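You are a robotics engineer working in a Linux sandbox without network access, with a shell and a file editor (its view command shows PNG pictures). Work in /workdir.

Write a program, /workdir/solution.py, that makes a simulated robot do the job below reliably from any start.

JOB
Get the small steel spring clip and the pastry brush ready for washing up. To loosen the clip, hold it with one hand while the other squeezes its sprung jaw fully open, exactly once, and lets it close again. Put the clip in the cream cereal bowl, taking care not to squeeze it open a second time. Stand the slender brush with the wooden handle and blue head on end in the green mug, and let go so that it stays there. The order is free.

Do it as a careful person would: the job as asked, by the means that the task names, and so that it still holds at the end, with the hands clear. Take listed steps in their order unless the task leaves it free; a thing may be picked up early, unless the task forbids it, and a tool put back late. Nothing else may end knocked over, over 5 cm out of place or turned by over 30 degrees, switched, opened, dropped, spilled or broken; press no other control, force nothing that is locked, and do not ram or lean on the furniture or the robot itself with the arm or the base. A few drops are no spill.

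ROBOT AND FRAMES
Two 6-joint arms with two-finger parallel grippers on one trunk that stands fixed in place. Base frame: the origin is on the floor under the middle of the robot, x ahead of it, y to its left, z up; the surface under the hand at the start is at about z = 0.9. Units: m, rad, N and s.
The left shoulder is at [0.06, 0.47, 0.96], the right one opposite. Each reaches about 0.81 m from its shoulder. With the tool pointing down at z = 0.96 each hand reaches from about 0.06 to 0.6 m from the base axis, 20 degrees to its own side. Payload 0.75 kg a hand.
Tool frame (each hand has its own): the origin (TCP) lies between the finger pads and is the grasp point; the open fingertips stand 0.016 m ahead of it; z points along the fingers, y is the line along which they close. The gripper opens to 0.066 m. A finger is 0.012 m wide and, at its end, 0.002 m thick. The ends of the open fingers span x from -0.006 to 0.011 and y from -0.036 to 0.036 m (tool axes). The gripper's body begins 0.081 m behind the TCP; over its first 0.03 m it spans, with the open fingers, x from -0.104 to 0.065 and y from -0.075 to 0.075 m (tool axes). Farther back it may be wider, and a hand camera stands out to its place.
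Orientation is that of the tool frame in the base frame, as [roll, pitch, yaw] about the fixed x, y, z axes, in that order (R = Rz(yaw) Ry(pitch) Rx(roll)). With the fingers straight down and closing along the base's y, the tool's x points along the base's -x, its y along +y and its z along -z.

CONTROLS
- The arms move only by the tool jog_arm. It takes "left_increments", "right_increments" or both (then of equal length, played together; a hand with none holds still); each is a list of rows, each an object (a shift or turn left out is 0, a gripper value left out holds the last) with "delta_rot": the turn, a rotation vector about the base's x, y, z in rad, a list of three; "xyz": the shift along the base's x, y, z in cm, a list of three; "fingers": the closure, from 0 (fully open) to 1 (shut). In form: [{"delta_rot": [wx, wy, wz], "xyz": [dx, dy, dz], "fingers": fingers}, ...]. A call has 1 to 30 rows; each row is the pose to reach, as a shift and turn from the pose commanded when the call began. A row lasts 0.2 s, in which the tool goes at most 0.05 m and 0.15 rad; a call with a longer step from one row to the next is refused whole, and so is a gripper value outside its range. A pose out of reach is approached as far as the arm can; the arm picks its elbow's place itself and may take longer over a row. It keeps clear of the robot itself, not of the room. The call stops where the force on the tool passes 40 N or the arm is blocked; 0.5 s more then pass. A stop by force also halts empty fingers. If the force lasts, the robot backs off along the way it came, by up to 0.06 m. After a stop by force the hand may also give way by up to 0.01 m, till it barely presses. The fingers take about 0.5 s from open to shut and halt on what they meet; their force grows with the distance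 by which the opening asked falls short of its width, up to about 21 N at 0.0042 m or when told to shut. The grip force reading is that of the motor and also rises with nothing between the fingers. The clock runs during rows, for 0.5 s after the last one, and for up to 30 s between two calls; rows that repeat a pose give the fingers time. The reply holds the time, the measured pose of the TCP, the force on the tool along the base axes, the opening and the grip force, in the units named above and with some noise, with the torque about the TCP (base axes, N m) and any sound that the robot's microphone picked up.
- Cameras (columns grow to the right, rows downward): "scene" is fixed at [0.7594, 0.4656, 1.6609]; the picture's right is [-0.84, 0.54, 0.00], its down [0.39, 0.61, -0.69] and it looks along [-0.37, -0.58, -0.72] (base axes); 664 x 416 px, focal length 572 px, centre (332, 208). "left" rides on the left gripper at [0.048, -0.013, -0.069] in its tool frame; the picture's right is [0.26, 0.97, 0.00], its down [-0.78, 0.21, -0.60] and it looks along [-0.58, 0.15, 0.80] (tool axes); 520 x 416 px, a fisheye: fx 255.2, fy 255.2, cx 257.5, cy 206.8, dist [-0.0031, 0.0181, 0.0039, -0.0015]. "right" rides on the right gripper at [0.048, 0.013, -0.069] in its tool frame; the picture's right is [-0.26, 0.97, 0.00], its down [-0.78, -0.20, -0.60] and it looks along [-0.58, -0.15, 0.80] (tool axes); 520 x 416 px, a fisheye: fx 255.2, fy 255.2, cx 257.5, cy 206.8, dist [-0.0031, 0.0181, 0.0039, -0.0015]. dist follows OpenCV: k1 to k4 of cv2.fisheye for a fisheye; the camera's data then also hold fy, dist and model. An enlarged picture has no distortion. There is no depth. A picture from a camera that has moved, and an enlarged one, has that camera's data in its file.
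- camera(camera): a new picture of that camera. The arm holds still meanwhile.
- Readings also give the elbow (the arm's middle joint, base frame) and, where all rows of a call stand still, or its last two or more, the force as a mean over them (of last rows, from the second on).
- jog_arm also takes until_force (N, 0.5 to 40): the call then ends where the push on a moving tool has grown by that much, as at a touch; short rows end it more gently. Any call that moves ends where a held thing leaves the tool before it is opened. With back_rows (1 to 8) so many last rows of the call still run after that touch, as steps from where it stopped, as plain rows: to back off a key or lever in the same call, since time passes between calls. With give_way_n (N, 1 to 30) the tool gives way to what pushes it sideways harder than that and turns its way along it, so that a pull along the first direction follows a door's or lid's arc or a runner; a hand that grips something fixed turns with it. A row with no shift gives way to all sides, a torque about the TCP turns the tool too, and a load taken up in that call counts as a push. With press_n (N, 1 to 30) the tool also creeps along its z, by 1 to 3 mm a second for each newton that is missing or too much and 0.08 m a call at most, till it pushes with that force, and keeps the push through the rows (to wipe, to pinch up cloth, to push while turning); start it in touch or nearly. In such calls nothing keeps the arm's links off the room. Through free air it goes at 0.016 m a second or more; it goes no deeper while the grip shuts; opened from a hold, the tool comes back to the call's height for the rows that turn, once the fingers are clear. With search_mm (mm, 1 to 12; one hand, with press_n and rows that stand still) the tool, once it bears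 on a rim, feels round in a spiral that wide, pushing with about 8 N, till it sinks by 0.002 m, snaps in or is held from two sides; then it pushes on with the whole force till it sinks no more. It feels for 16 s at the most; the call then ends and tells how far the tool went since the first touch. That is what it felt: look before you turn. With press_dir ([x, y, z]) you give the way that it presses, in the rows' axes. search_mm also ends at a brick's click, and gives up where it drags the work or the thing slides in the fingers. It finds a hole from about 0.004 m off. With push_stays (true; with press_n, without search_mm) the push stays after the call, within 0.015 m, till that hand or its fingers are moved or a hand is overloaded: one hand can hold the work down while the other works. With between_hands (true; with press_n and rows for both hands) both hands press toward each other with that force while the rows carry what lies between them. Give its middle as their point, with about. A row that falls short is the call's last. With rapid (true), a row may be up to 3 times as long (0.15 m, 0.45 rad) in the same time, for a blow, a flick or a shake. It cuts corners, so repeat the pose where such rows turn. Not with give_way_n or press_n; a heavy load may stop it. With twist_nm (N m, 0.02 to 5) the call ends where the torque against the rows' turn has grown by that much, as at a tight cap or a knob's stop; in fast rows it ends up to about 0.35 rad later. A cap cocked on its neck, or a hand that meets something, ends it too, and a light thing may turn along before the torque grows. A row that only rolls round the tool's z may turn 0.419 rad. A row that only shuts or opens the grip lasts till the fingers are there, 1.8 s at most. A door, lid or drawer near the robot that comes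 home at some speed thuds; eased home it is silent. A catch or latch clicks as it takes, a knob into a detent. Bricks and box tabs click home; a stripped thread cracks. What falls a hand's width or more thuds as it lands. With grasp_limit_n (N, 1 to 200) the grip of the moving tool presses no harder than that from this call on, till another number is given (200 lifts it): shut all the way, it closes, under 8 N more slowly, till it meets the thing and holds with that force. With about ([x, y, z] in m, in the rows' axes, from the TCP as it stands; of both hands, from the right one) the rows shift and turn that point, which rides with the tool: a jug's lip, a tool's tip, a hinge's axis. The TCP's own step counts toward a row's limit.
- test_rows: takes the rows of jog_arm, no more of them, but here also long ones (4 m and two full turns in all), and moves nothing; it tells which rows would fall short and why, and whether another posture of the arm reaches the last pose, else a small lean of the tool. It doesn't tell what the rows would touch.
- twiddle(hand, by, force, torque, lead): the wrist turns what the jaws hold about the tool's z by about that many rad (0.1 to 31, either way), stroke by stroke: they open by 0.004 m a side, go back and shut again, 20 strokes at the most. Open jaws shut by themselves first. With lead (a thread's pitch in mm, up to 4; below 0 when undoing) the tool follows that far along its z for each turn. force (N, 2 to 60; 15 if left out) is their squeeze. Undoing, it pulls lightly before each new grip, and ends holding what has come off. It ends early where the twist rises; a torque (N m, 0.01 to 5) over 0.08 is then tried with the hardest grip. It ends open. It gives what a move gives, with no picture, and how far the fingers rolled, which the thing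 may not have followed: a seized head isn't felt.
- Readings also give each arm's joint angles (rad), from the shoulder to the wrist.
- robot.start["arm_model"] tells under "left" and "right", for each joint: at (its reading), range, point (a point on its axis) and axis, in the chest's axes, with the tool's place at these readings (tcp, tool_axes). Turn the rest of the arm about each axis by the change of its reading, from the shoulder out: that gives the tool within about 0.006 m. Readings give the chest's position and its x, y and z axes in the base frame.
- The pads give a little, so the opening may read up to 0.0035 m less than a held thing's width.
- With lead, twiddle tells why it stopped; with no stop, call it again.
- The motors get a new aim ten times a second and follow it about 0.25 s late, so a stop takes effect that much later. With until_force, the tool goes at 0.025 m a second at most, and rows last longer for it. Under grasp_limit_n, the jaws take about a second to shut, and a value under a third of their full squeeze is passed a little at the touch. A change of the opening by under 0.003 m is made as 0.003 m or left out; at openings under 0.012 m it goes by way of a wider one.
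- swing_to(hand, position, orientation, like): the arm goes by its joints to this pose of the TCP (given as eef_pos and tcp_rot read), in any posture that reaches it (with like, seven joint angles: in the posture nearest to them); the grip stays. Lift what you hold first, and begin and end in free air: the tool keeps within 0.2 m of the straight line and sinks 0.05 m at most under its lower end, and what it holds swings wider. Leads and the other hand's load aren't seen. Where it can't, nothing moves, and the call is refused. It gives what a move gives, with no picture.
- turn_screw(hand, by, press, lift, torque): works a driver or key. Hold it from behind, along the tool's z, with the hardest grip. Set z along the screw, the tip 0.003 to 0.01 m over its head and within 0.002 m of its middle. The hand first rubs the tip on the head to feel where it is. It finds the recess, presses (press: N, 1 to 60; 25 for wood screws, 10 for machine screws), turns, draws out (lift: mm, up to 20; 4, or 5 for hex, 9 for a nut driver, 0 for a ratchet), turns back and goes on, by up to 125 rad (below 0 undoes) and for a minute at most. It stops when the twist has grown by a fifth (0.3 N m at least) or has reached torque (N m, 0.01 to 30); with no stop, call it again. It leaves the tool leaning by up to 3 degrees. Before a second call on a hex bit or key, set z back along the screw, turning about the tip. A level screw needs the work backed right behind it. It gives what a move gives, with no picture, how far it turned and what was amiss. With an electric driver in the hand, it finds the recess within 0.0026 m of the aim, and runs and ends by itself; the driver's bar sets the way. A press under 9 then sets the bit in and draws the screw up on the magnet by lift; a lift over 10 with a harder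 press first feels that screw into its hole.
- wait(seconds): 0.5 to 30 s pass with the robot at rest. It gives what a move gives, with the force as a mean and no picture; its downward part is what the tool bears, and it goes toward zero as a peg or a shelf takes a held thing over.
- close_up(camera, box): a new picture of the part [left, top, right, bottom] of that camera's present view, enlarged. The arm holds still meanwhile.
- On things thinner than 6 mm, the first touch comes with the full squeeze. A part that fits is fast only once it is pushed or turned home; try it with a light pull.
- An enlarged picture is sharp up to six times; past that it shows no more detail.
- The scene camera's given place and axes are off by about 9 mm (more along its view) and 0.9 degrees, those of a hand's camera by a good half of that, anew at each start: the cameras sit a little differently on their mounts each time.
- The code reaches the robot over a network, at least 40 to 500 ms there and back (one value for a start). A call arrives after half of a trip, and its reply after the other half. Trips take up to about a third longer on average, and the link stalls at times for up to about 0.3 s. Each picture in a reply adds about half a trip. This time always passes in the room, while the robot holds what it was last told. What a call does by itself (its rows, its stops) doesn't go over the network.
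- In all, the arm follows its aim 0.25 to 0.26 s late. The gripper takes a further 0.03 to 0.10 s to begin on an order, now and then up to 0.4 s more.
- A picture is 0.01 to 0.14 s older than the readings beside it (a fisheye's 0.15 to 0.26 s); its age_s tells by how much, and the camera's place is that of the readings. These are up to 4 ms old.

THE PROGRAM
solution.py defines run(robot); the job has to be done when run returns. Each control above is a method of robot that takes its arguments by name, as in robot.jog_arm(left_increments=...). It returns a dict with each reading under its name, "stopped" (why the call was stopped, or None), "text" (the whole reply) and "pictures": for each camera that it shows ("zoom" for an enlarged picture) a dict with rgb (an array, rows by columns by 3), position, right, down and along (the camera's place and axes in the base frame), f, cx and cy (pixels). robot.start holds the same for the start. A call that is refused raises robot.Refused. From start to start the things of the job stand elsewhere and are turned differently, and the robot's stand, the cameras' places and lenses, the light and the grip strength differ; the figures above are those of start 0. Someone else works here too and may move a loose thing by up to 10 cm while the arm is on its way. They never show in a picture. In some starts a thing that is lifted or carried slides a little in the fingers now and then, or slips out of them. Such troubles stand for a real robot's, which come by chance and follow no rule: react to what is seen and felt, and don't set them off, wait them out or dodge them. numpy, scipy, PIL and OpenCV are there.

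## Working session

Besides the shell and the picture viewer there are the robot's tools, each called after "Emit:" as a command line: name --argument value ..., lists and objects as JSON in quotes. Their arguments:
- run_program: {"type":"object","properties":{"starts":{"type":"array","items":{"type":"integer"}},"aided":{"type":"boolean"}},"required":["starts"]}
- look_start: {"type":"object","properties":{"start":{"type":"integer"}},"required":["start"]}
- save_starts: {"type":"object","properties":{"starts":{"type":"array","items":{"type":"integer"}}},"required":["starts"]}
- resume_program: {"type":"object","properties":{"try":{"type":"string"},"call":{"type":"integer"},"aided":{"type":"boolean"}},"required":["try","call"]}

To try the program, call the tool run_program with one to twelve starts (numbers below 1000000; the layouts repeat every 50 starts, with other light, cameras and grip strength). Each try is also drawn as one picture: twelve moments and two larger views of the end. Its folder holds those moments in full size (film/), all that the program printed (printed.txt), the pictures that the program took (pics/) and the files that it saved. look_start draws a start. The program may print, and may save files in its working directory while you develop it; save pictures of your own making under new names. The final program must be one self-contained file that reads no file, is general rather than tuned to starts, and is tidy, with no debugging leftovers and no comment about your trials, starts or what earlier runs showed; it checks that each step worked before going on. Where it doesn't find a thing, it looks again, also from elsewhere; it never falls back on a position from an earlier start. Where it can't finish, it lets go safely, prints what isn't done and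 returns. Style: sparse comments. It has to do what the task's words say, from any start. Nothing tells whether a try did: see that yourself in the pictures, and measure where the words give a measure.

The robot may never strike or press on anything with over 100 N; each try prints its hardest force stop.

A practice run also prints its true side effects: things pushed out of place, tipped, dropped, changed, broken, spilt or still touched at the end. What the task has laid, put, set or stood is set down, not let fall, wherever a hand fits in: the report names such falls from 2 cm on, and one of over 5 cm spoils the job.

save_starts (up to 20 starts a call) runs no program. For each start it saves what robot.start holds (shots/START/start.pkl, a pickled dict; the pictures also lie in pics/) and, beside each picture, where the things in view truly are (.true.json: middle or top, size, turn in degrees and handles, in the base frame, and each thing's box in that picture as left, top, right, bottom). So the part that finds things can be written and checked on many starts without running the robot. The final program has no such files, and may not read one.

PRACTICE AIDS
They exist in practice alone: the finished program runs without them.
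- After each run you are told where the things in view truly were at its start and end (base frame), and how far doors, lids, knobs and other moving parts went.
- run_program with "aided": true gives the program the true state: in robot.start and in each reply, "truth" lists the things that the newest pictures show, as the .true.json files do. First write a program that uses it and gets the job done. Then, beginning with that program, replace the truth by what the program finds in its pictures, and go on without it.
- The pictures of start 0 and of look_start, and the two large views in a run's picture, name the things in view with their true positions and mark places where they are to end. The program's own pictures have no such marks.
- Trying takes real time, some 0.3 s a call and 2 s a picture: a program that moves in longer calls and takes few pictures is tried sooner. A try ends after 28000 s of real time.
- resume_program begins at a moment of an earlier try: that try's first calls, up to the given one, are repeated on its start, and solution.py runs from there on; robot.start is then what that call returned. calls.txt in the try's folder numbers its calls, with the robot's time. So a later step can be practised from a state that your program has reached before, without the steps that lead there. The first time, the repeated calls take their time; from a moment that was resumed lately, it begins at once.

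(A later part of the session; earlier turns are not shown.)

```bash
cd /workdir/dev && cat src/i_job.py
```

```text
# ------------------------------------------------------------------ the job

LOOKOUTS = [(0.45, 0.15, 0.0), (0.45, -0.15, 0.0), (0.36, 0.32, 0.5), (0.36, -0.32, -0.5), (0.58, 0.05, 0.6),
            (0.58, -0.05, -0.6), (0.6, 0.3, -0.5), (0.6, -0.3, 0.5), (0.3, 0.01, 0.0)]  # x, y, swing
CLIP_LIKELY, CLIP_SURE = 0.34, 0.42


def behind(T, distance):
    return T @ pose(p=[0, 0, -distance])


class Job:
    def __init__(self, robot):
        self.robot, self.room, self.scene = robot, Room(), SceneCamera(robot)
        self.arms = left, right = Arm(robot, "left"), Arm(robot, "right")
        left.other, right.other = right, left
        self.things = self.room.things
        self.squeezed = self.in_bowl = self.in_mug = False

    def holder(self, name):
        return next((arm for arm in self.arms if arm.load == name), None)

    # ---- moving about

    def travel(self, arm, T):
        self.withdraw(arm)
        goal = None if T is None else arm.kin.inverse(T, 0)
        if goal is None:
            raise Setback("the %s arm cannot reach its next pose" % arm.hand)
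        arm.move(lambda: route(self.room, arm, goal), 0.7 if arm.load else 1.0)

    def withdraw(self, arm):
        if arm.way_out is not None:
            way_out, arm.way_out = arm.way_out, None
            arm.go(way_out)

    def park(self, arm):
        T = pose(ry(np.pi), [0.28, 0.45 * SIDE[arm.hand], 1.17])
        if gap(arm.tool, T)[0] > 0.03:
            self.travel(arm, T)

    # ---- looking

    def solids(self, view):
        found = {name: solid.locate(view, self.things.get(name)) for name, solid in SOLIDS.items()
                 if not (name == "brush" and (self.holder(name) or self.in_mug))}
        solidshot('solids', view, found)  #D
        return {name: T for name, (T, _) in found.items() if T is not None}

    def survey(self, lookout=None):
        """Takes in the counter with the scene camera, or with a hand that looks at a place."""
        eye = self.scene
        if lookout:
            eye = self.arms[lookout[1] < 0]
            self.park(eye.other)
            self.travel(eye, plan_view(eye, ring(0.1, TABLE, np.arange(6)) + [*lookout[:2], 0], 0.36, 0.95, lookout[2]))
        view = eye.look()
        found = self.solids(view)
        correction = eye.level(view, found) if lookout else np.eye(4)
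        self.things.update({name: at_rest(name, view.grounded(correction @ T)) for name, T in found.items()})
        self.room.chart(view)
        note('survey', lookout, {n: self.things[n][:3, 3] for n in found}, lookout and np.degrees(rotvec(eye.kin.skew)))  #D
        return eye, view

    def spot_clip(self, eye, view):
        found = []
        for place in tangles(view)[:4]:
            close = eye.zoom(place, 0.075)
            T, score = find_clip(close)
            clipshot('spot', close, T, score)  #D
            if score > CLIP_LIKELY:
                found.append((at_rest("clip", close.grounded(T)), score))
            if score > CLIP_SURE:
                break
        if found:
            self.things["clip"] = best_of(found)[0]

    def need(self, name):
        """Looks from one place after another until it is known where a thing is."""
        for lookout in [None] + LOOKOUTS:
            if name in self.things:
                break
            eye, view = self.survey(lookout)
            if name == "clip":
                self.spot_clip(eye, view)
        if name not in self.things:
            raise Setback("the %s is nowhere to be seen" % name)
        self.room.refresh()

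    def update(self, name, seen):
        """Notes a close sighting; returns how far the thing is from where it was taken to be."""
        expected = self.things.pop(name)
        if seen is None:
            raise Setback("the %s is not where it was" % name)
        self.things[name] = at_rest(name, seen)
        points = BODIES[name][:, :3] if name in BODIES else np.zeros((1, 3))
        note('update', name, 1e3 * (apply(self.things[name], GRIPS.get(name, UP * 0)) - apply(expected, GRIPS.get(name, UP * 0))), np.degrees(rotvec(seen[:3, :3] @ expected[:3, :3].T)))  #D
        return np.linalg.norm(apply(self.things[name], points) - apply(expected, points), axis=1).max()

    def sight(self, arm, name, afresh=False):
        if name in SOLIDS:
            view = arm.look()
            T, score = SOLIDS[name].locate(view, self.things[name])
            solidshot('sight', view, {name: (T, score)})  #D
            return self.update(name, T)
        view = arm.zoom(apply(self.things[name], CLIP_CORNERS), 0.035 if afresh else 0.01)
        T, score = find_clip(view) if afresh else track_clip(view, self.things[name], 0.009, 0.1, UP)
        clipshot('sight', view, T, score)  #D
        return self.update(name, T if score > CLIP_LIKELY else None)

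    def check_grip(self, arm):
        """Sees how the clip sits in the fingers; returns how far it has slid."""
        before = apply(arm.grip, CLIP_CORNERS)
        view = arm.zoom(apply(arm.tool, before), 0.015)
        T, score = track_clip(view, view.tool @ arm.grip, 0.015, 0.4, view.tool[:3, 1])
        clipshot('held', view, T, score)  #D
        if score > CLIP_LIKELY:
            arm.grip = inv(view.tool) @ T
        note('grip', score, arm.width, 1e3 * apply(arm.grip, HOOK), np.degrees(rotvec(arm.grip[:3, :3] @ ry(np.pi))))  #D
        return np.linalg.norm(apply(arm.grip, CLIP_CORNERS) - before, axis=1).max()

    # ---- taking and laying down

    def take(self, name, plan, takers):
        """Picks a thing up as the next step needs it, else in any way that lets it be moved."""
        for arms, makeshift, limit in ((takers, False, 3.0), (self.arms, True, np.inf)):
            T, cost, arm = min((plan(self.room, arm, makeshift) + (arm,) for arm in arms), key=lambda found: found[1])
            note('take', name, makeshift, arm.hand, cost)  #D
            if cost < limit:
                return self.pick(arm, name, inv(T) @ self.things[name])
        self.things.pop(name)
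        raise Setback("no hand can get at the %s" % name)

    def pick(self, arm, name, grip):
        self.park(arm.other)
        self.travel(arm, hover(arm, self.things[name] @ inv(grip)))
        arm.release(OPENING)
        self.things.update({other: at_rest(other, T) for other, T in self.solids(arm.look()).items() if other != name})
        for height, tolerance in ((0.04, 0.06), (0.014, 0.02), (0.0, 0.012)):
            moved = self.sight(arm, name, afresh=arm.way_out is None)
            T = self.things[name] @ inv(grip)
            if moved > tolerance or grasp_cost(self.room, arm, name, T, 0.3) == np.inf:
                raise Setback("the %s lies otherwise than expected" % name)
            above = hover(arm, T, spare=0.1)
            if arm.way_out is None:
                arm.go(above)
                arm.set_width(GAPE[name])
            arm.way_out = above
            arm.go(between(T, above, height / (above - T)[2, 3]), 0.3, 0.002 if height < 0.02 else 0.004)
        arm.set_width(0.0)
        note('closed', arm.width)  #D
        if not 0.006 < arm.width < 0.022:
            arm.release(GAPE[name])
            raise Setback("the fingers missed the %s" % name)
        lying = self.things.pop(name)
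        arm.load, arm.grip = name, inv(arm.tool) @ lying
        arm.grip[1, 3] -= apply(arm.grip, GRIPS[name])[1]
        arm.floor = apply(lying, GRIPS[name])[2] - grip_height(name, lying)
        self.withdraw(arm)

    def lay(self, arm, takers=()):
        name, T = arm.load, plan_lay(self.room, arm, takers)
        if T is None:
            raise Setback("there is no place to lay the %s" % name)
        self.travel(arm, hover(arm, T))
        arm.way_out = arm.tool
        arm.go(T, 0.3, 0.003)
        self.things[name] = at_rest(name, arm.tool @ arm.grip)
        arm.release(GAPE[name])
        self.withdraw(arm)

    def reaching(self, name, reach):
        """The arms that get to a vessel; the nearer one in any case."""
        distances = [np.linalg.norm(self.things[name][:3, 3] - arm.kin.shoulder) for arm in self.arms]
        return [arm for arm, d in zip(self.arms, distances) if d <= max(reach, min(distances))]

    # ---- the clip

    def clip_step(self):
        self.need("bowl")
        arm, takers = self.holder("clip"), self.reaching("bowl", 0.77)
        if arm is None:
            self.need("clip")
            self.take("clip", plan_clip_grasp, takers)
            return
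        self.park(arm.other)
        self.check_grip(arm)
        plan = plan_drop(self.room, arm, arm.grip)[0] if self.squeezed else plan_meeting(self.room, arm)
        if plan is None:
            self.lay(arm, takers)
        elif self.squeezed:
            self.put_in_bowl(arm, plan)
        else:
            self.squeeze(arm.other, self.meet(arm, *plan), plan[1])

    def meet(self, holder, clip, side):
        """Brings the other hand's fingers around lever and stem; returns the clip's pose as that hand sees it."""
        arm, (ready, width) = holder.other, pinch(0, side, 0.002)
        self.travel(holder, clip @ inv(holder.grip))
        self.check_grip(holder)
        note('room', side, pinch_room(holder.grip, side))  #D
        if pinch_room(holder.grip, side) < 0:
            raise Setback("the clip has slid in the fingers")
        clip = holder.tool @ holder.grip
        arm.release(OPENING)
        self.travel(arm, behind(clip @ ready, 0.07))
        for distance, doubt in ((0.035, 0.027), (0.0, 0.009), (0.0, 0.006)):
            view = arm.zoom(apply(clip, CLIP_CORNERS), doubt + 0.003)
            hide_fingers(view, clip @ inv(holder.grip), holder.width)
            seen, score = track_clip(view, clip, doubt, 0.2, clip[:3, 1], 0.015)
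            clipshot('meet', view, seen, score)  #D
            if score < CLIP_LIKELY - 0.04:
                raise Setback("the %s hand does not see the clip" % arm.hand)
            note('meet', score, 1e3 * apply(inv(clip) @ seen, COIL) - 1e3 * COIL, np.degrees(rotvec(clip[:3, :3].T @ seen[:3, :3])))  #D
            clip = seen
            if arm.way_out is None:
                arm.set_width(width + 0.014)
                arm.go(behind(clip @ ready, 0.06))
            arm.way_out = behind(clip @ ready, 0.075)
            arm.go(behind(clip @ ready, distance), 0.3, 0.002)
        return clip

    def squeeze(self, arm, clip, side):
        def close_to(share, extra):
            T, width = pinch(share, side)
            q = arm.kin.inverse(clip @ T, -0.3)
            arm.follow([arm.q if q is None else q], 0.3, [max(0.0, width + extra)])
            note('close', share, width, arm.width, arm.other.width, 1e3 * (arm.tool - clip @ T)[:3, 3])  #D

        def opened():
            view = arm.zoom(apply(clip, CLIP_CORNERS), 0.008)
            T, share, score = track_jaw(view, clip)
            clipshot('jaw%.2f' % share, view, T, score, share * JAW_TRAVEL); note('jaw', share, score, (TRUE('clip jaw') or {}).get('now'))  #D
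            return share

        shares, seen = [0.0], []
        try:
            for step in range(1, 7):
                shares.append(step / 6)
                close_to(shares[-1], -0.002)
                if step in (3, 5):
                    seen.append(opened())
                if step == 3 and seen[0] < 0.1:
                    raise Setback("the fingers missed the lever")
            arm.set_width(0.0)
            seen.append(opened())
            note('full', arm.width)  #D
            self.squeezed = 0.0105 < arm.width < 0.018 or max(seen) > 0.8
        finally:
            for share in shares[-2::-1]:
                close_to(share, 0.0 if share else 0.014)
        self.withdraw(arm)
        if not self.squeezed:
            raise Setback("the jaw did not open fully")

    def put_in_bowl(self, arm, T):
        above = hover(arm, T, placed(arm.grip, BODIES["clip"]), 0.4)
        bowl = self.things["bowl"][:3, 3]
        self.travel(arm, above)
        for share, tolerance in ((0.5, 0.04), (1.0, 0.015)):
            if self.sight(arm, "bowl") > tolerance:
                raise Setback("the bowl stands otherwise than expected")
            if self.check_grip(arm) > 0.008:
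                raise Setback("the clip has slid in the fingers")
            shift = self.things["bowl"][:3, 3] - bowl
            if arm.line(shifted(above, shift), shifted(T, shift)) is None:
                raise Setback("the bowl is farther than expected")
            if arm.way_out is None:
                arm.go(shifted(above, shift))
            arm.way_out = shifted(above, shift)
            arm.go(shifted(between(above, T, share), shift), 0.3, 0.003)
        note('drop', apply(arm.tool @ arm.grip, CLIP_MIDDLE) - self.things['bowl'][:3, 3]); self.scene.zoom(T[:3, 3], 0.1); note(TRUE('wire hanging clip'))  #D
        arm.release(0.026)
        self.withdraw(arm)
        arm.release(OPENING)
        self.in_bowl = self.clip_in_bowl(arm)
        if not self.in_bowl:
            raise Setback("the clip is not seen in the bowl")

    def clip_in_bowl(self, arm):
        for swing in (None, 0.6, -0.6):
            inside = apply(self.things["bowl"], ring(0.055, 0.025, np.arange(6)))
            if swing:
                self.travel(arm, plan_view(arm, inside, 0.24, 1.1, swing))
            self.sight(arm, "bowl")
            view = arm.zoom(inside, 0.01)
            T, score = find_clip(view, self.things["bowl"][2, 3] + 0.012)
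            clipshot('inbowl', view, T, score)  #D
            if score > CLIP_LIKELY - 0.06 and np.linalg.norm(apply(T, CLIP_MIDDLE) - inside.mean(0)) < 0.06:
                return True
        return False

    # ---- the brush

    def brush_step(self):
        self.need("mug")
        arm = self.holder("brush")
        if arm is None:
            self.need("brush")
            self.take("brush", plan_brush_grasp, self.arms)
            return
        stance = plan_stand(self.room, arm, arm.grip)
        if stance is None:
            self.lay(arm, self.reaching("mug", 0.0))
        else:
            self.stand_in_mug(arm, stance)

    def watch(self, eye, expected, shift, swing):
        """The mug, and the brush above it, in one picture: how far the mug has moved, the brush's pose, its score."""
        view, solid = eye.look(), SOLIDS["brush"]
        mug = SOLIDS["mug"].locate(view, self.things["mug"])
        moved = self.update("mug", mug[0])
        hide(view, apply(mug[0], np.concatenate([ring(r, z, np.arange(12) * np.pi / 6) for r, z in MUG])), 0)
        angles = np.linspace(-swing, swing, 2 * int(swing / 0.07) + 1)
        turns = [rot(a * view.camera[:3, 2]) @ expected[:3, :3] for a in angles]
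        T, score = solid.search(view, turns, apply(expected, solid.anchor), shift, 0.015, 0.06)
        solidshot('watch', view, {'mug': mug, 'brush': (T, score)})  #D
        return moved, T, score

    def stand_in_mug(self, arm, stance):
        def aim(height):
            return stand_pose(self.room, arm, arm.grip, *stance, height)

        eye, mug = arm.other, self.things["mug"][:3, 3]
        postures = [arm.kin.inverse(T, 0) for T in (aim(OVER_MUG), aim(MUG_FLOOR), behind(aim(MUG_FLOOR), 0.07))]
        self.park(eye)
        self.travel(arm, aim(OVER_MUG + 0.015))
        self.travel(eye, plan_view(eye, mug + box([-0.04, -0.04, 0], [0.04, 0.04, 0.26]), 0.33, 0.45, 0, postures))
        view = eye.look()
        eye.level(view, self.solids(view))
        for height, tolerance in ((OVER_MUG - 0.01, 0.05), (MUG_FLOOR, 0.03)):
            moved, seen, score = self.watch(eye, arm.tool @ arm.grip, 0.05, 0.35)
            if score < 0.4:
                raise Setback("the %s hand does not see the brush" % eye.hand)
            offset = apply(arm.tool @ arm.grip, GRIPS["brush"]) - apply(seen, GRIPS["brush"])
            note('watch', score, 'tip-mug', 1e3 * (seen - self.things['mug'])[:3, 3], 'offset', 1e3 * offset, np.degrees(rotvec(seen[:3, :3] @ (arm.tool @ arm.grip)[:3, :3].T)), 'mid', 1e3 * (apply(seen, [-0.103, 0, 0]) - self.things['mug'][:3, 3]), brush_truth())  #D
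            arm.grip, self.things["mug"] = inv(arm.tool) @ shifted(seen, offset), shifted(self.things["mug"], offset)
            if moved > tolerance:
                raise Setback("the mug stands otherwise than expected")
            arm.way_out = aim(OVER_MUG - 0.01)
            arm.go(arm.way_out, 0.3, 0.003)
            arm.go(aim(height), 0.3, 0.003)
        self.scene.zoom(mug + 0.1 * UP, 0.13); note('low', brush_truth())  #D
        standing = arm.tool @ arm.grip
        arm.release(0.045)
        arm.way_out = behind(arm.tool, 0.07)
        self.withdraw(arm)
        self.things["brush"] = standing
        self.park(arm)
        _, seen, score = self.watch(eye, standing, 0.04, 0.6)
        note('stood', score, 1e3 * (seen - self.things['mug'])[:3, 3], seen[:3, 0], brush_truth())  #D
        self.in_mug = True

    # ---- the whole

    def attempt(self, step, *arguments):
        try:
            step(*arguments)
            return True
        except (Setback, self.robot.Refused) as trouble:
            print("Setback: %s." % trouble)
            return False

    def persist(self, name, step, done):
        failures = 0
        for _ in range(24):
            if done() or failures > 11:
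                break
            if not self.attempt(step):
                failures += 1
                for arm in sorted(self.arms, key=lambda arm: bool(arm.load)):
                    self.attempt(self.withdraw, arm)
                if failures % 5 == 0 and self.holder(name):
                    self.attempt(self.lay, self.holder(name), self.arms)
        for _ in range(3):
            if self.holder(name):
                self.attempt(self.lay, self.holder(name))

    def run(self):
        for lookout in (None, LOOKOUTS[1], LOOKOUTS[0]):
            self.attempt(self.survey, lookout)
        self.persist("clip", self.clip_step, lambda: self.in_bowl)
        self.persist("brush", self.brush_step, lambda: self.in_mug)
        for arm in self.arms:
            self.attempt(self.park, arm)
        missing = [text for text, done in (("squeezing the clip", self.squeezed), ("the clip in the bowl", self.in_bowl),
                                           ("the brush in the mug", self.in_mug)) if not done]
        print("Not done: %s." % ", ".join(missing) if missing else "Done.")


def run(robot):
    Job(robot).run()
```

```bash
cd /workdir/dev && cat ob.py t.py lib.py fake.py evs.py evall.py show.py pics.py; ls ../runs ../shots | head -120
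```

```text
from evs import *
def obs(pattern):
    for f in sorted(glob.glob(f'/workdir/runs/{pattern}/obs.pkl')):
        for o in pickle.load(open(f,'rb')):
            for k,d in list(o['views'].items()):
                v=View.__new__(View); v.__dict__.update(d); v._slopes=None; v._tints=None; o[k]=v
            m=o['m']; c=np.array(m['centre'])-0.018*rz(np.radians(m['yaw']))[:,0]; c[2]=0.9; o['true']=o['b']['centre']-c; o['s']=f.split('start')[1].split('/')[0]
            yield o
if __name__=='__main__':
    ims=[]
    for o in obs('010*'):
        R={}
        for k in ('wide','zm'): R['m',k]=SOLIDS['mug'].locate(o[k],o['M'])
        so=SOLIDS['brush']
        for k in ('wide','zb'):
            v=o[k]; R['b',k]=so.search(v,[rot(a*v.camera[:3,2])@o['B'][:3,:3] for a in np.linspace(-.35,.35,11)],apply(o['B'],so.anchor),0.05,0.015,0.06)
        cam=o['wide'].camera[:3,3]; mid=lambda k:apply(R['b',k][0],[-0.103,0,0]); mm=lambda k:apply(R['m',k][0],[0,0,0.047])
        rb,rm=unit(mid('zb')-cam),unit(mm('zm')-cam); sol=np.linalg.lstsq(np.c_[rb,-rm],o['true']-[0,0,0.047],rcond=None)[0]
        print(o['s'],'err wide',1e3*(mid('wide')-mm('wide')+[0,0,0.047]-o['true']),'zoom',1e3*(mid('zb')-mm('zm')+[0,0,0.047]-o['true']),'db',np.array([1e3*np.linalg.norm(x-cam) for x in (mid('wide'),mid('zb'),apply(o['B'],[-0.103,0,0]),o['b']['centre'])]).round(),'dm',np.array([1e3*np.linalg.norm(x-cam) for x in (mm('wide'),mm('zm'),o['b']['centre']-o['true']+[0,0,0.047])]).round(),np.degrees(rotvec(R['b','zb'][0][:3,:3]@o['B'][:3,:3].T)))
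        ims+=[show(o['zm'],'mug',*R['m','zm'],o['s']),show(o['zb'],'brush',*R['b','zb'])]
        if len(ims)%5==4: ims.append(draw(o['own'],[]))
    cv2.imwrite('v.png',tile([cv2.resize(i,None,fx=360/max(i.shape),fy=360/max(i.shape),interpolation=cv2.INTER_AREA) for i in ims],5))
from ob import *
so=SOLIDS['brush']; ims=[]
def strip(v,T):
    e=apply(inv(T),v.camera[:3,3]); side=unit(np.cross([1.,0,0],e))
    x,y=np.meshgrid(np.arange(-0.215,0.01,0.00025),np.arange(-0.022,0.022,0.00025))
    P=x[...,None]*[1.,0,0]+y[...,None]*side
    im=gam(sample(v.rgb,v.project(apply(T,P)))[:,:,::-1],0.55).copy()
    pts=so.outline(e)[0]; n=np.cross([1.,0,0],side); pts=e+(pts-e)*(-(e@n)/((pts-e)@n))[:,None]
    for p in pts: cv2.circle(im,(int((p[0]+0.215)*4000),int((p@side+0.022)*4000)),1,(0,0,255),-1)
    cv2.putText(im,str(e.round(2)),(5,15),0,0.5,(0,255,255),1); return im
for o in obs('010*'):
    v=o['zb']; T,s=so.search(v,[rot(a*v.camera[:3,2])@o['B'][:3,:3] for a in np.linspace(-.35,.35,11)],apply(o['B'],so.anchor),0.05,0.015,0.015); ims.append(strip(v,T))
for s in (1,3,10):
    V,tr=views(f'008_start{s}')
    for tag,v in V:
        if 'brush' in tag and len(ims)<18: T,sc=so.find(v); ims.append(strip(v,T))
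cv2.imwrite('v.png',tile(ims,2))
import glob,pickle,sys,time
for _f in sorted(glob.glob('/workdir/dev/src/*.py')): exec(compile(open(_f).read(),_f,'exec'))
from viz import crop,gam,tile
from truth import truth,start
np.set_printoptions(precision=2,suppress=True,linewidth=170)
def load(run):
    st,log=pickle.load(open(glob.glob(f'/workdir/runs/{run}/log.pkl')[-1],'rb')); return st,log
def pic(r):
    p=dict(list(r['pictures'].values())[0]); p['rgb']=cv2.imdecode(p['rgb'],-1); return p
def joints(run,h):
    st,log=load(run); K=Kinematics(st['arm_model'][h],np.array(st['chest position'])); Q=lambda r:np.array(r[h+'_joint angles'])[[0,1,3,4,5,6]]
    cmd=K.forward(Q(st)); out=[]
    for i,(n,k,r) in enumerate(log):
        if h+'_increments' in k:
            x=k[h+'_increments'][-1]; cmd=pose(rot(x['delta_rot'])@cmd[:3,:3],cmd[:3,3]+np.array(x['xyz'])/100)
            if r['stopped']: cmd=K.forward(Q(r))
            out.append((i+1,r['time'],len(k[h+'_increments']),K.inverse(cmd,-0.3),Q(r),r))
    return out
def views(run):
    vs,tr=pickle.load(open(f'/workdir/runs/{run}/views.pkl','rb')); out=[]
    for tag,d in vs:
        v=View.__new__(View); v.__dict__.update(d); v._slopes=None; v._tints=None; out.append((tag,v))
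    return out,tr
def draw(v,lines,pts=(),col=(0,0,255),im=None):
    im=gam(v.rgb[:,:,::-1]).copy() if im is None else im
    for L in lines: cv2.polylines(im,[np.clip(v.project(np.array(L))*16,-1e6,1e6).astype(np.int32)],False,col,1,cv2.LINE_AA,4)
    if len(pts):
        for p in np.clip(v.project(np.array(pts)),-1e4,1e4): cv2.circle(im,(int(p[0]*16),int(p[1]*16)),14,col,-1,cv2.LINE_AA,4)
    return im
def clipdraw(v,T,txt='',opened=0):
    im=draw(v,[] if T is None else [apply(T,CLIP_BODY),apply(T,(CLIP_LEVER-COIL)@ry(opened).T+COIL),apply(T,COIL+COIL_TURNS[:30])]); cv2.putText(im,txt,(5,25),0,0.8,(0,255,255),2); return im
from evall import *
import lib
class Fake:
    def __init__(s,n): s.start=start(n)
def clip_pose(tr):
    j=tr['clip jaw']; v=unit(j['axis']); return pose(np.c_[np.cross(v,UP),v,UP],[*j['pivot'][:2],0.9])
def setup(s,chart=True):
    r=Fake(s); M=pickle.load(open('mounts.pkl','rb')); cal=Arm.calibrate; Arm.calibrate=lambda *a:None
    A={h:Arm(r,h) for h in SIDE}; Arm.calibrate=cal
    A['left'].other,A['right'].other=A['right'],A['left']
    tr=truth(s); room=Room(); room.things={k:at_rest(k,T) for k,T in tposes(tr).items()}
    if 'clip jaw' in tr: room.things['clip']=at_rest('clip',clip_pose(tr))
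    if chart:
        for v in sviews(s).values(): room.chart(v)
    return A,room
def park(a): a.q=a.kin.inverse(pose(rz(0)@ry(np.pi),[0.28,0.45*SIDE[a.hand],1.17]))
from lib import *
def tposes(tr):
    o={}
    if tr.get('used cereal bowl'): o['bowl']=pose(p=[*tr['used cereal bowl']['centre'][:2],0.9])
    if tr.get('used mug'): m=tr['used mug']; c=np.array(m['centre'])-0.018*rz(np.radians(m['yaw']))[:,0]; o['mug']=pose(p=[c[0],c[1],0.9])
    if tr.get('oil brush'): b=tr['oil brush']; R=rz(np.radians(b['yaw'])); o['brush']=pose(R,b['centre']+0.103*R[:,0])
    return o
def show(v,name,T,sc,txt=''):
    im=draw(v,[],[] if T is None else apply(T,SOLIDS[name].outline(apply(inv(T),v.camera[:3,3]))[0])); cv2.putText(im,'%s %.2f %s'%(name,sc,txt),(5,25),0,0.8,(0,255,255),2); return im
if __name__=='__main__':
    name=sys.argv[1]; ims=[]
    for s in (1,3,10,14,21):
        V,tr=views(f'008_start{s}'); P=tposes(tr)
        for tag,v in V:
            if name in tag or tag=='wide':
                t0=time.time(); T,sc=SOLIDS[name].find(v); c=SOLIDS[name].bounds.mean(0)
                print(s,tag,'%.2f'%sc,None if T is None else (1e3*(apply(T,c)-apply(P[name],c)),np.degrees(rotvec(T[:3,:3]@P[name][:3,:3].T))),'%.1fs'%(time.time()-t0))
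                ims.append(show(v,name,T,sc,str(s)))
    cv2.imwrite('v.png',tile([cv2.resize(i[:,max(0,i.shape[1]//2-260):][:,:520],None,fx=0.62,fy=0.62,interpolation=cv2.INTER_AREA) for i in ims],6))
from evs import *
import os
def sviews(s):
    st=start(s); out={'scene':View(st['pictures']['scene'])}
    M=pickle.load(open('mounts.pkl','rb')) if os.path.exists('mounts.pkl') else {}
    for h in SIDE:
        v=View(st['pictures'][h])
        if (s,h) not in M: M[s,h]=fit_mount(v,h,0.0659); pickle.dump(M,open('mounts.pkl','wb'))
        v.tool=v.camera@inv(MOUNT[h]); v.camera=v.tool@M[s,h][0]; hide_fingers(v,v.tool,0.0659); out[h]=v
    return out
if __name__=='__main__':
    res=[]; ims=[]
    for s in range(50):
        P=tposes(truth(s))
        for c,v in sviews(s).items():
            for name in sys.argv[1:]:
                so=SOLIDS[name]; T,sc=so.find(v); m=so.bounds.mean(0)
                if name not in P: continue
                vis=v.sees(apply(P[name],so.outline(apply(inv(P[name]),v.camera[:3,3]))[0])).mean()
                ok=T is not None and np.linalg.norm(apply(T,m)-apply(P[name],m))<0.08
                res.append((name,c,ok,sc,vis,0 if T is None else v.scale(apply(T,m)),s))
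                if (not ok and sc>0.55) or (vis>0.95 and (not ok or sc<0.65)): ims.append(show(v,name,T,sc,'%d %s %d'%(s,ok,res[-1][5])))
    for name in sys.argv[1:]:
        for cs in (('scene',),('left','right')):
            r=[x for x in res if x[0]==name and x[1] in cs]
            print(name,cs,'vis',sum(x[4]>0.95 for x in r),'found',sum(x[4]>0.95 and x[2] and x[3]>0.65 for x in r),'any',sum(x[2] and x[3]>0.65 for x in r),'false',sorted([(round(x[3],2),int(x[5])) for x in r if not x[2]])[-6:])
    print(len(ims)); cv2.imwrite('v.png',tile([cv2.resize(i,None,fx=0.6,fy=0.6,interpolation=cv2.INTER_AREA) for i in ims[:35]],5))
import sys,glob,re,cv2
from viz import tile
# show.py runglob regex ncols size
fs=[f for f in sorted(glob.glob(f'/workdir/runs/{sys.argv[1]}/dbg_*.jpg')) if re.search(sys.argv[2],f.split('/')[-1])]
n=int(sys.argv[3]) if len(sys.argv)>3 else 5; S=int(sys.argv[4]) if len(sys.argv)>4 else 380
ims=[]
for f in fs:
    im=cv2.imread(f); s=S/max(im.shape[:2]); im=cv2.resize(im,None,fx=s,fy=s,interpolation=cv2.INTER_AREA)
    cv2.putText(im,f.split('/')[-2].split('start')[1],(4,im.shape[0]-6),0,0.5,(0,255,0),1); ims.append(im)
print(len(fs)); cv2.imwrite('/workdir/dev/v.png',tile(ims,n))
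from lib import *
# pics.py run call call ...  -> v.png
st,log=load(sys.argv[1]); ims=[]
for c in sys.argv[3:]:
    im=gam(pic(log[int(c)-1][2])['rgb'][:,:,::-1],0.55).copy(); cv2.putText(im,c,(5,25),0,0.8,(0,255,255),2); ims.append(im)
cv2.imwrite('v.png',tile(ims,int(sys.argv[2])))
../runs:
004_start0
005_start8
006_start13
006_start19
006_start32
007_start25
008_start1
008_start10
008_start14
008_start21
008_start3
009_start0
009_start13
009_start8
010_start0
010_start13
010_start2
010_start21
010_start26
010_start31
010_start42

../shots:
0
1
10
11
12
13
14
15
16
17
18
19
2
20
21
22
23
24
25
26
27
28
29
3
30
31
32
33
34
35
36
37
38
39
4
40
41
42
43
44
45
46
47
48
49
5
6
7
8
9
```

View /workdir/start0/pics/000_scene.png

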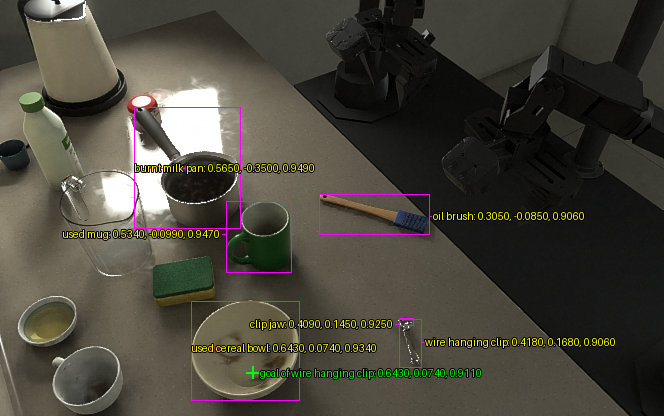

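```bash
cd /workdir/dev && export OMP_NUM_THREADS=1 OPENBLAS_NUM_THREADS=1 && python t.py && cp v.png v1.png && python ob.py; cat exp5.py
```

```text
13 err wide [-10.6  10.5  10.4] zoom [-5.21  4.04  1.48] db [284. 280. 288. 292.] dm [388. 371. 372.] [ 6.4   3.7  -6.17]
13 err wide [0.98 4.37 4.26] zoom [ 1.32 -4.03 -3.11] db [222. 223. 218. 218.] dm [313. 302. 298.] [ 3.03 -0.81 -1.24]
2 err wide [-6.7  14.77  6.76] zoom [-1.62  7.22 -3.96] db [292. 290. 303. 302.] dm [372. 356. 364.] [ 2.53 -2.33  1.53]
2 err wide [-0.81 14.92  6.08] zoom [ 0.24  6.97 -2.01] db [218. 217. 235. 230.] dm [302. 290. 295.] [ 3.61 -3.12 -4.3 ]
26 err wide [-16.08  23.43  13.81] zoom [-5.73 10.42 -1.36] db [290. 289. 300. 300.] dm [373. 349. 358.] [0.11 1.07 6.34]
26 err wide [-0.58 -3.7   1.4 ] zoom [-1.16 -1.52 -3.27] db [222. 214. 224. 222.] dm [281. 273. 294.] [-0.83 -2.67 -1.67]
31 err wide [-0.06 -3.88  0.23] zoom [-10.91   7.08  -1.01] db [304. 273. 290. 281.] dm [392. 374. 377.] [ 0.48  2.2  -5.63]
31 err wide [ 3.28 14.29  7.67] zoom [ 3.11  5.74 -0.47] db [212. 210. 227. 218.] dm [311. 297. 296.] [-0.    1.46 -9.05]
42 err wide [-14.04  14.54  12.21] zoom [-7.36  4.74 -1.34] db [294. 291. 298. 306.] dm [380. 360. 366.] [-0.03  3.47 -6.28]
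42 err wide [-2.51 20.59  9.24] zoom [-2.74 10.   -0.19] db [225. 225. 226. 230.] dm [317. 303. 303.] [-3.6  -0.73 -6.78]


def run(robot):
    import pickle
    job=Job(robot); out=[]
    def keep(v): return {k:x for k,x in v.__dict__.items() if k[0]!='_'}
    for lookout in (None, LOOKOUTS[0], LOOKOUTS[1]): job.survey(lookout)
    for _ in range(3):
        if not job.holder('brush'): job.attempt(job.brush_step)
    arm=job.holder('brush'); eye=arm.other; stance=plan_stand(job.room,arm,arm.grip); mug=job.things['mug'][:3,3]
    aim=lambda h:stand_pose(job.room,arm,arm.grip,*stance,h)
    back=-0.07*unit(aim(0)[:3,2]*[1,1,0])
    job.travel(arm,shifted(aim(0.135),back)); own0=arm.look()
    arm.go(aim(0.125)); own=arm.look()
    for swing,dist,dip in ((0,0.33,0.45),(-0.7,0.26,0.4)):
        job.travel(eye, plan_view(eye, mug + box([-0.04, -0.04, 0], [0.04, 0.04, 0.26]), dist, dip, swing*SIDE[eye.hand]))
        v=eye.look(); eye.level(v,job.solids(v)); B=arm.tool@arm.grip
        zm=eye.zoom(mug+SOLIDS['mug'].bounds,0.03); zb=eye.zoom(apply(B,SOLIDS['brush'].bounds),0.03)
        sc=job.scene.zoom(mug+box([-0.04, -0.04, 0], [0.04, 0.04, 0.33]),0.03)
        out.append(dict(views={k:keep(x) for k,x in dict(wide=v,zm=zm,zb=zb,scene=sc,own=own,own0=own0).items()},B=B,M=job.things['mug'],tool=arm.tool,q=arm.q,b=TRUE('oil brush'),m=TRUE('used mug'),top=TRUE('mug top'),skews=(arm.kin.skew,eye.kin.skew)))
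    pickle.dump(out,open('obs.pkl','wb'))
```

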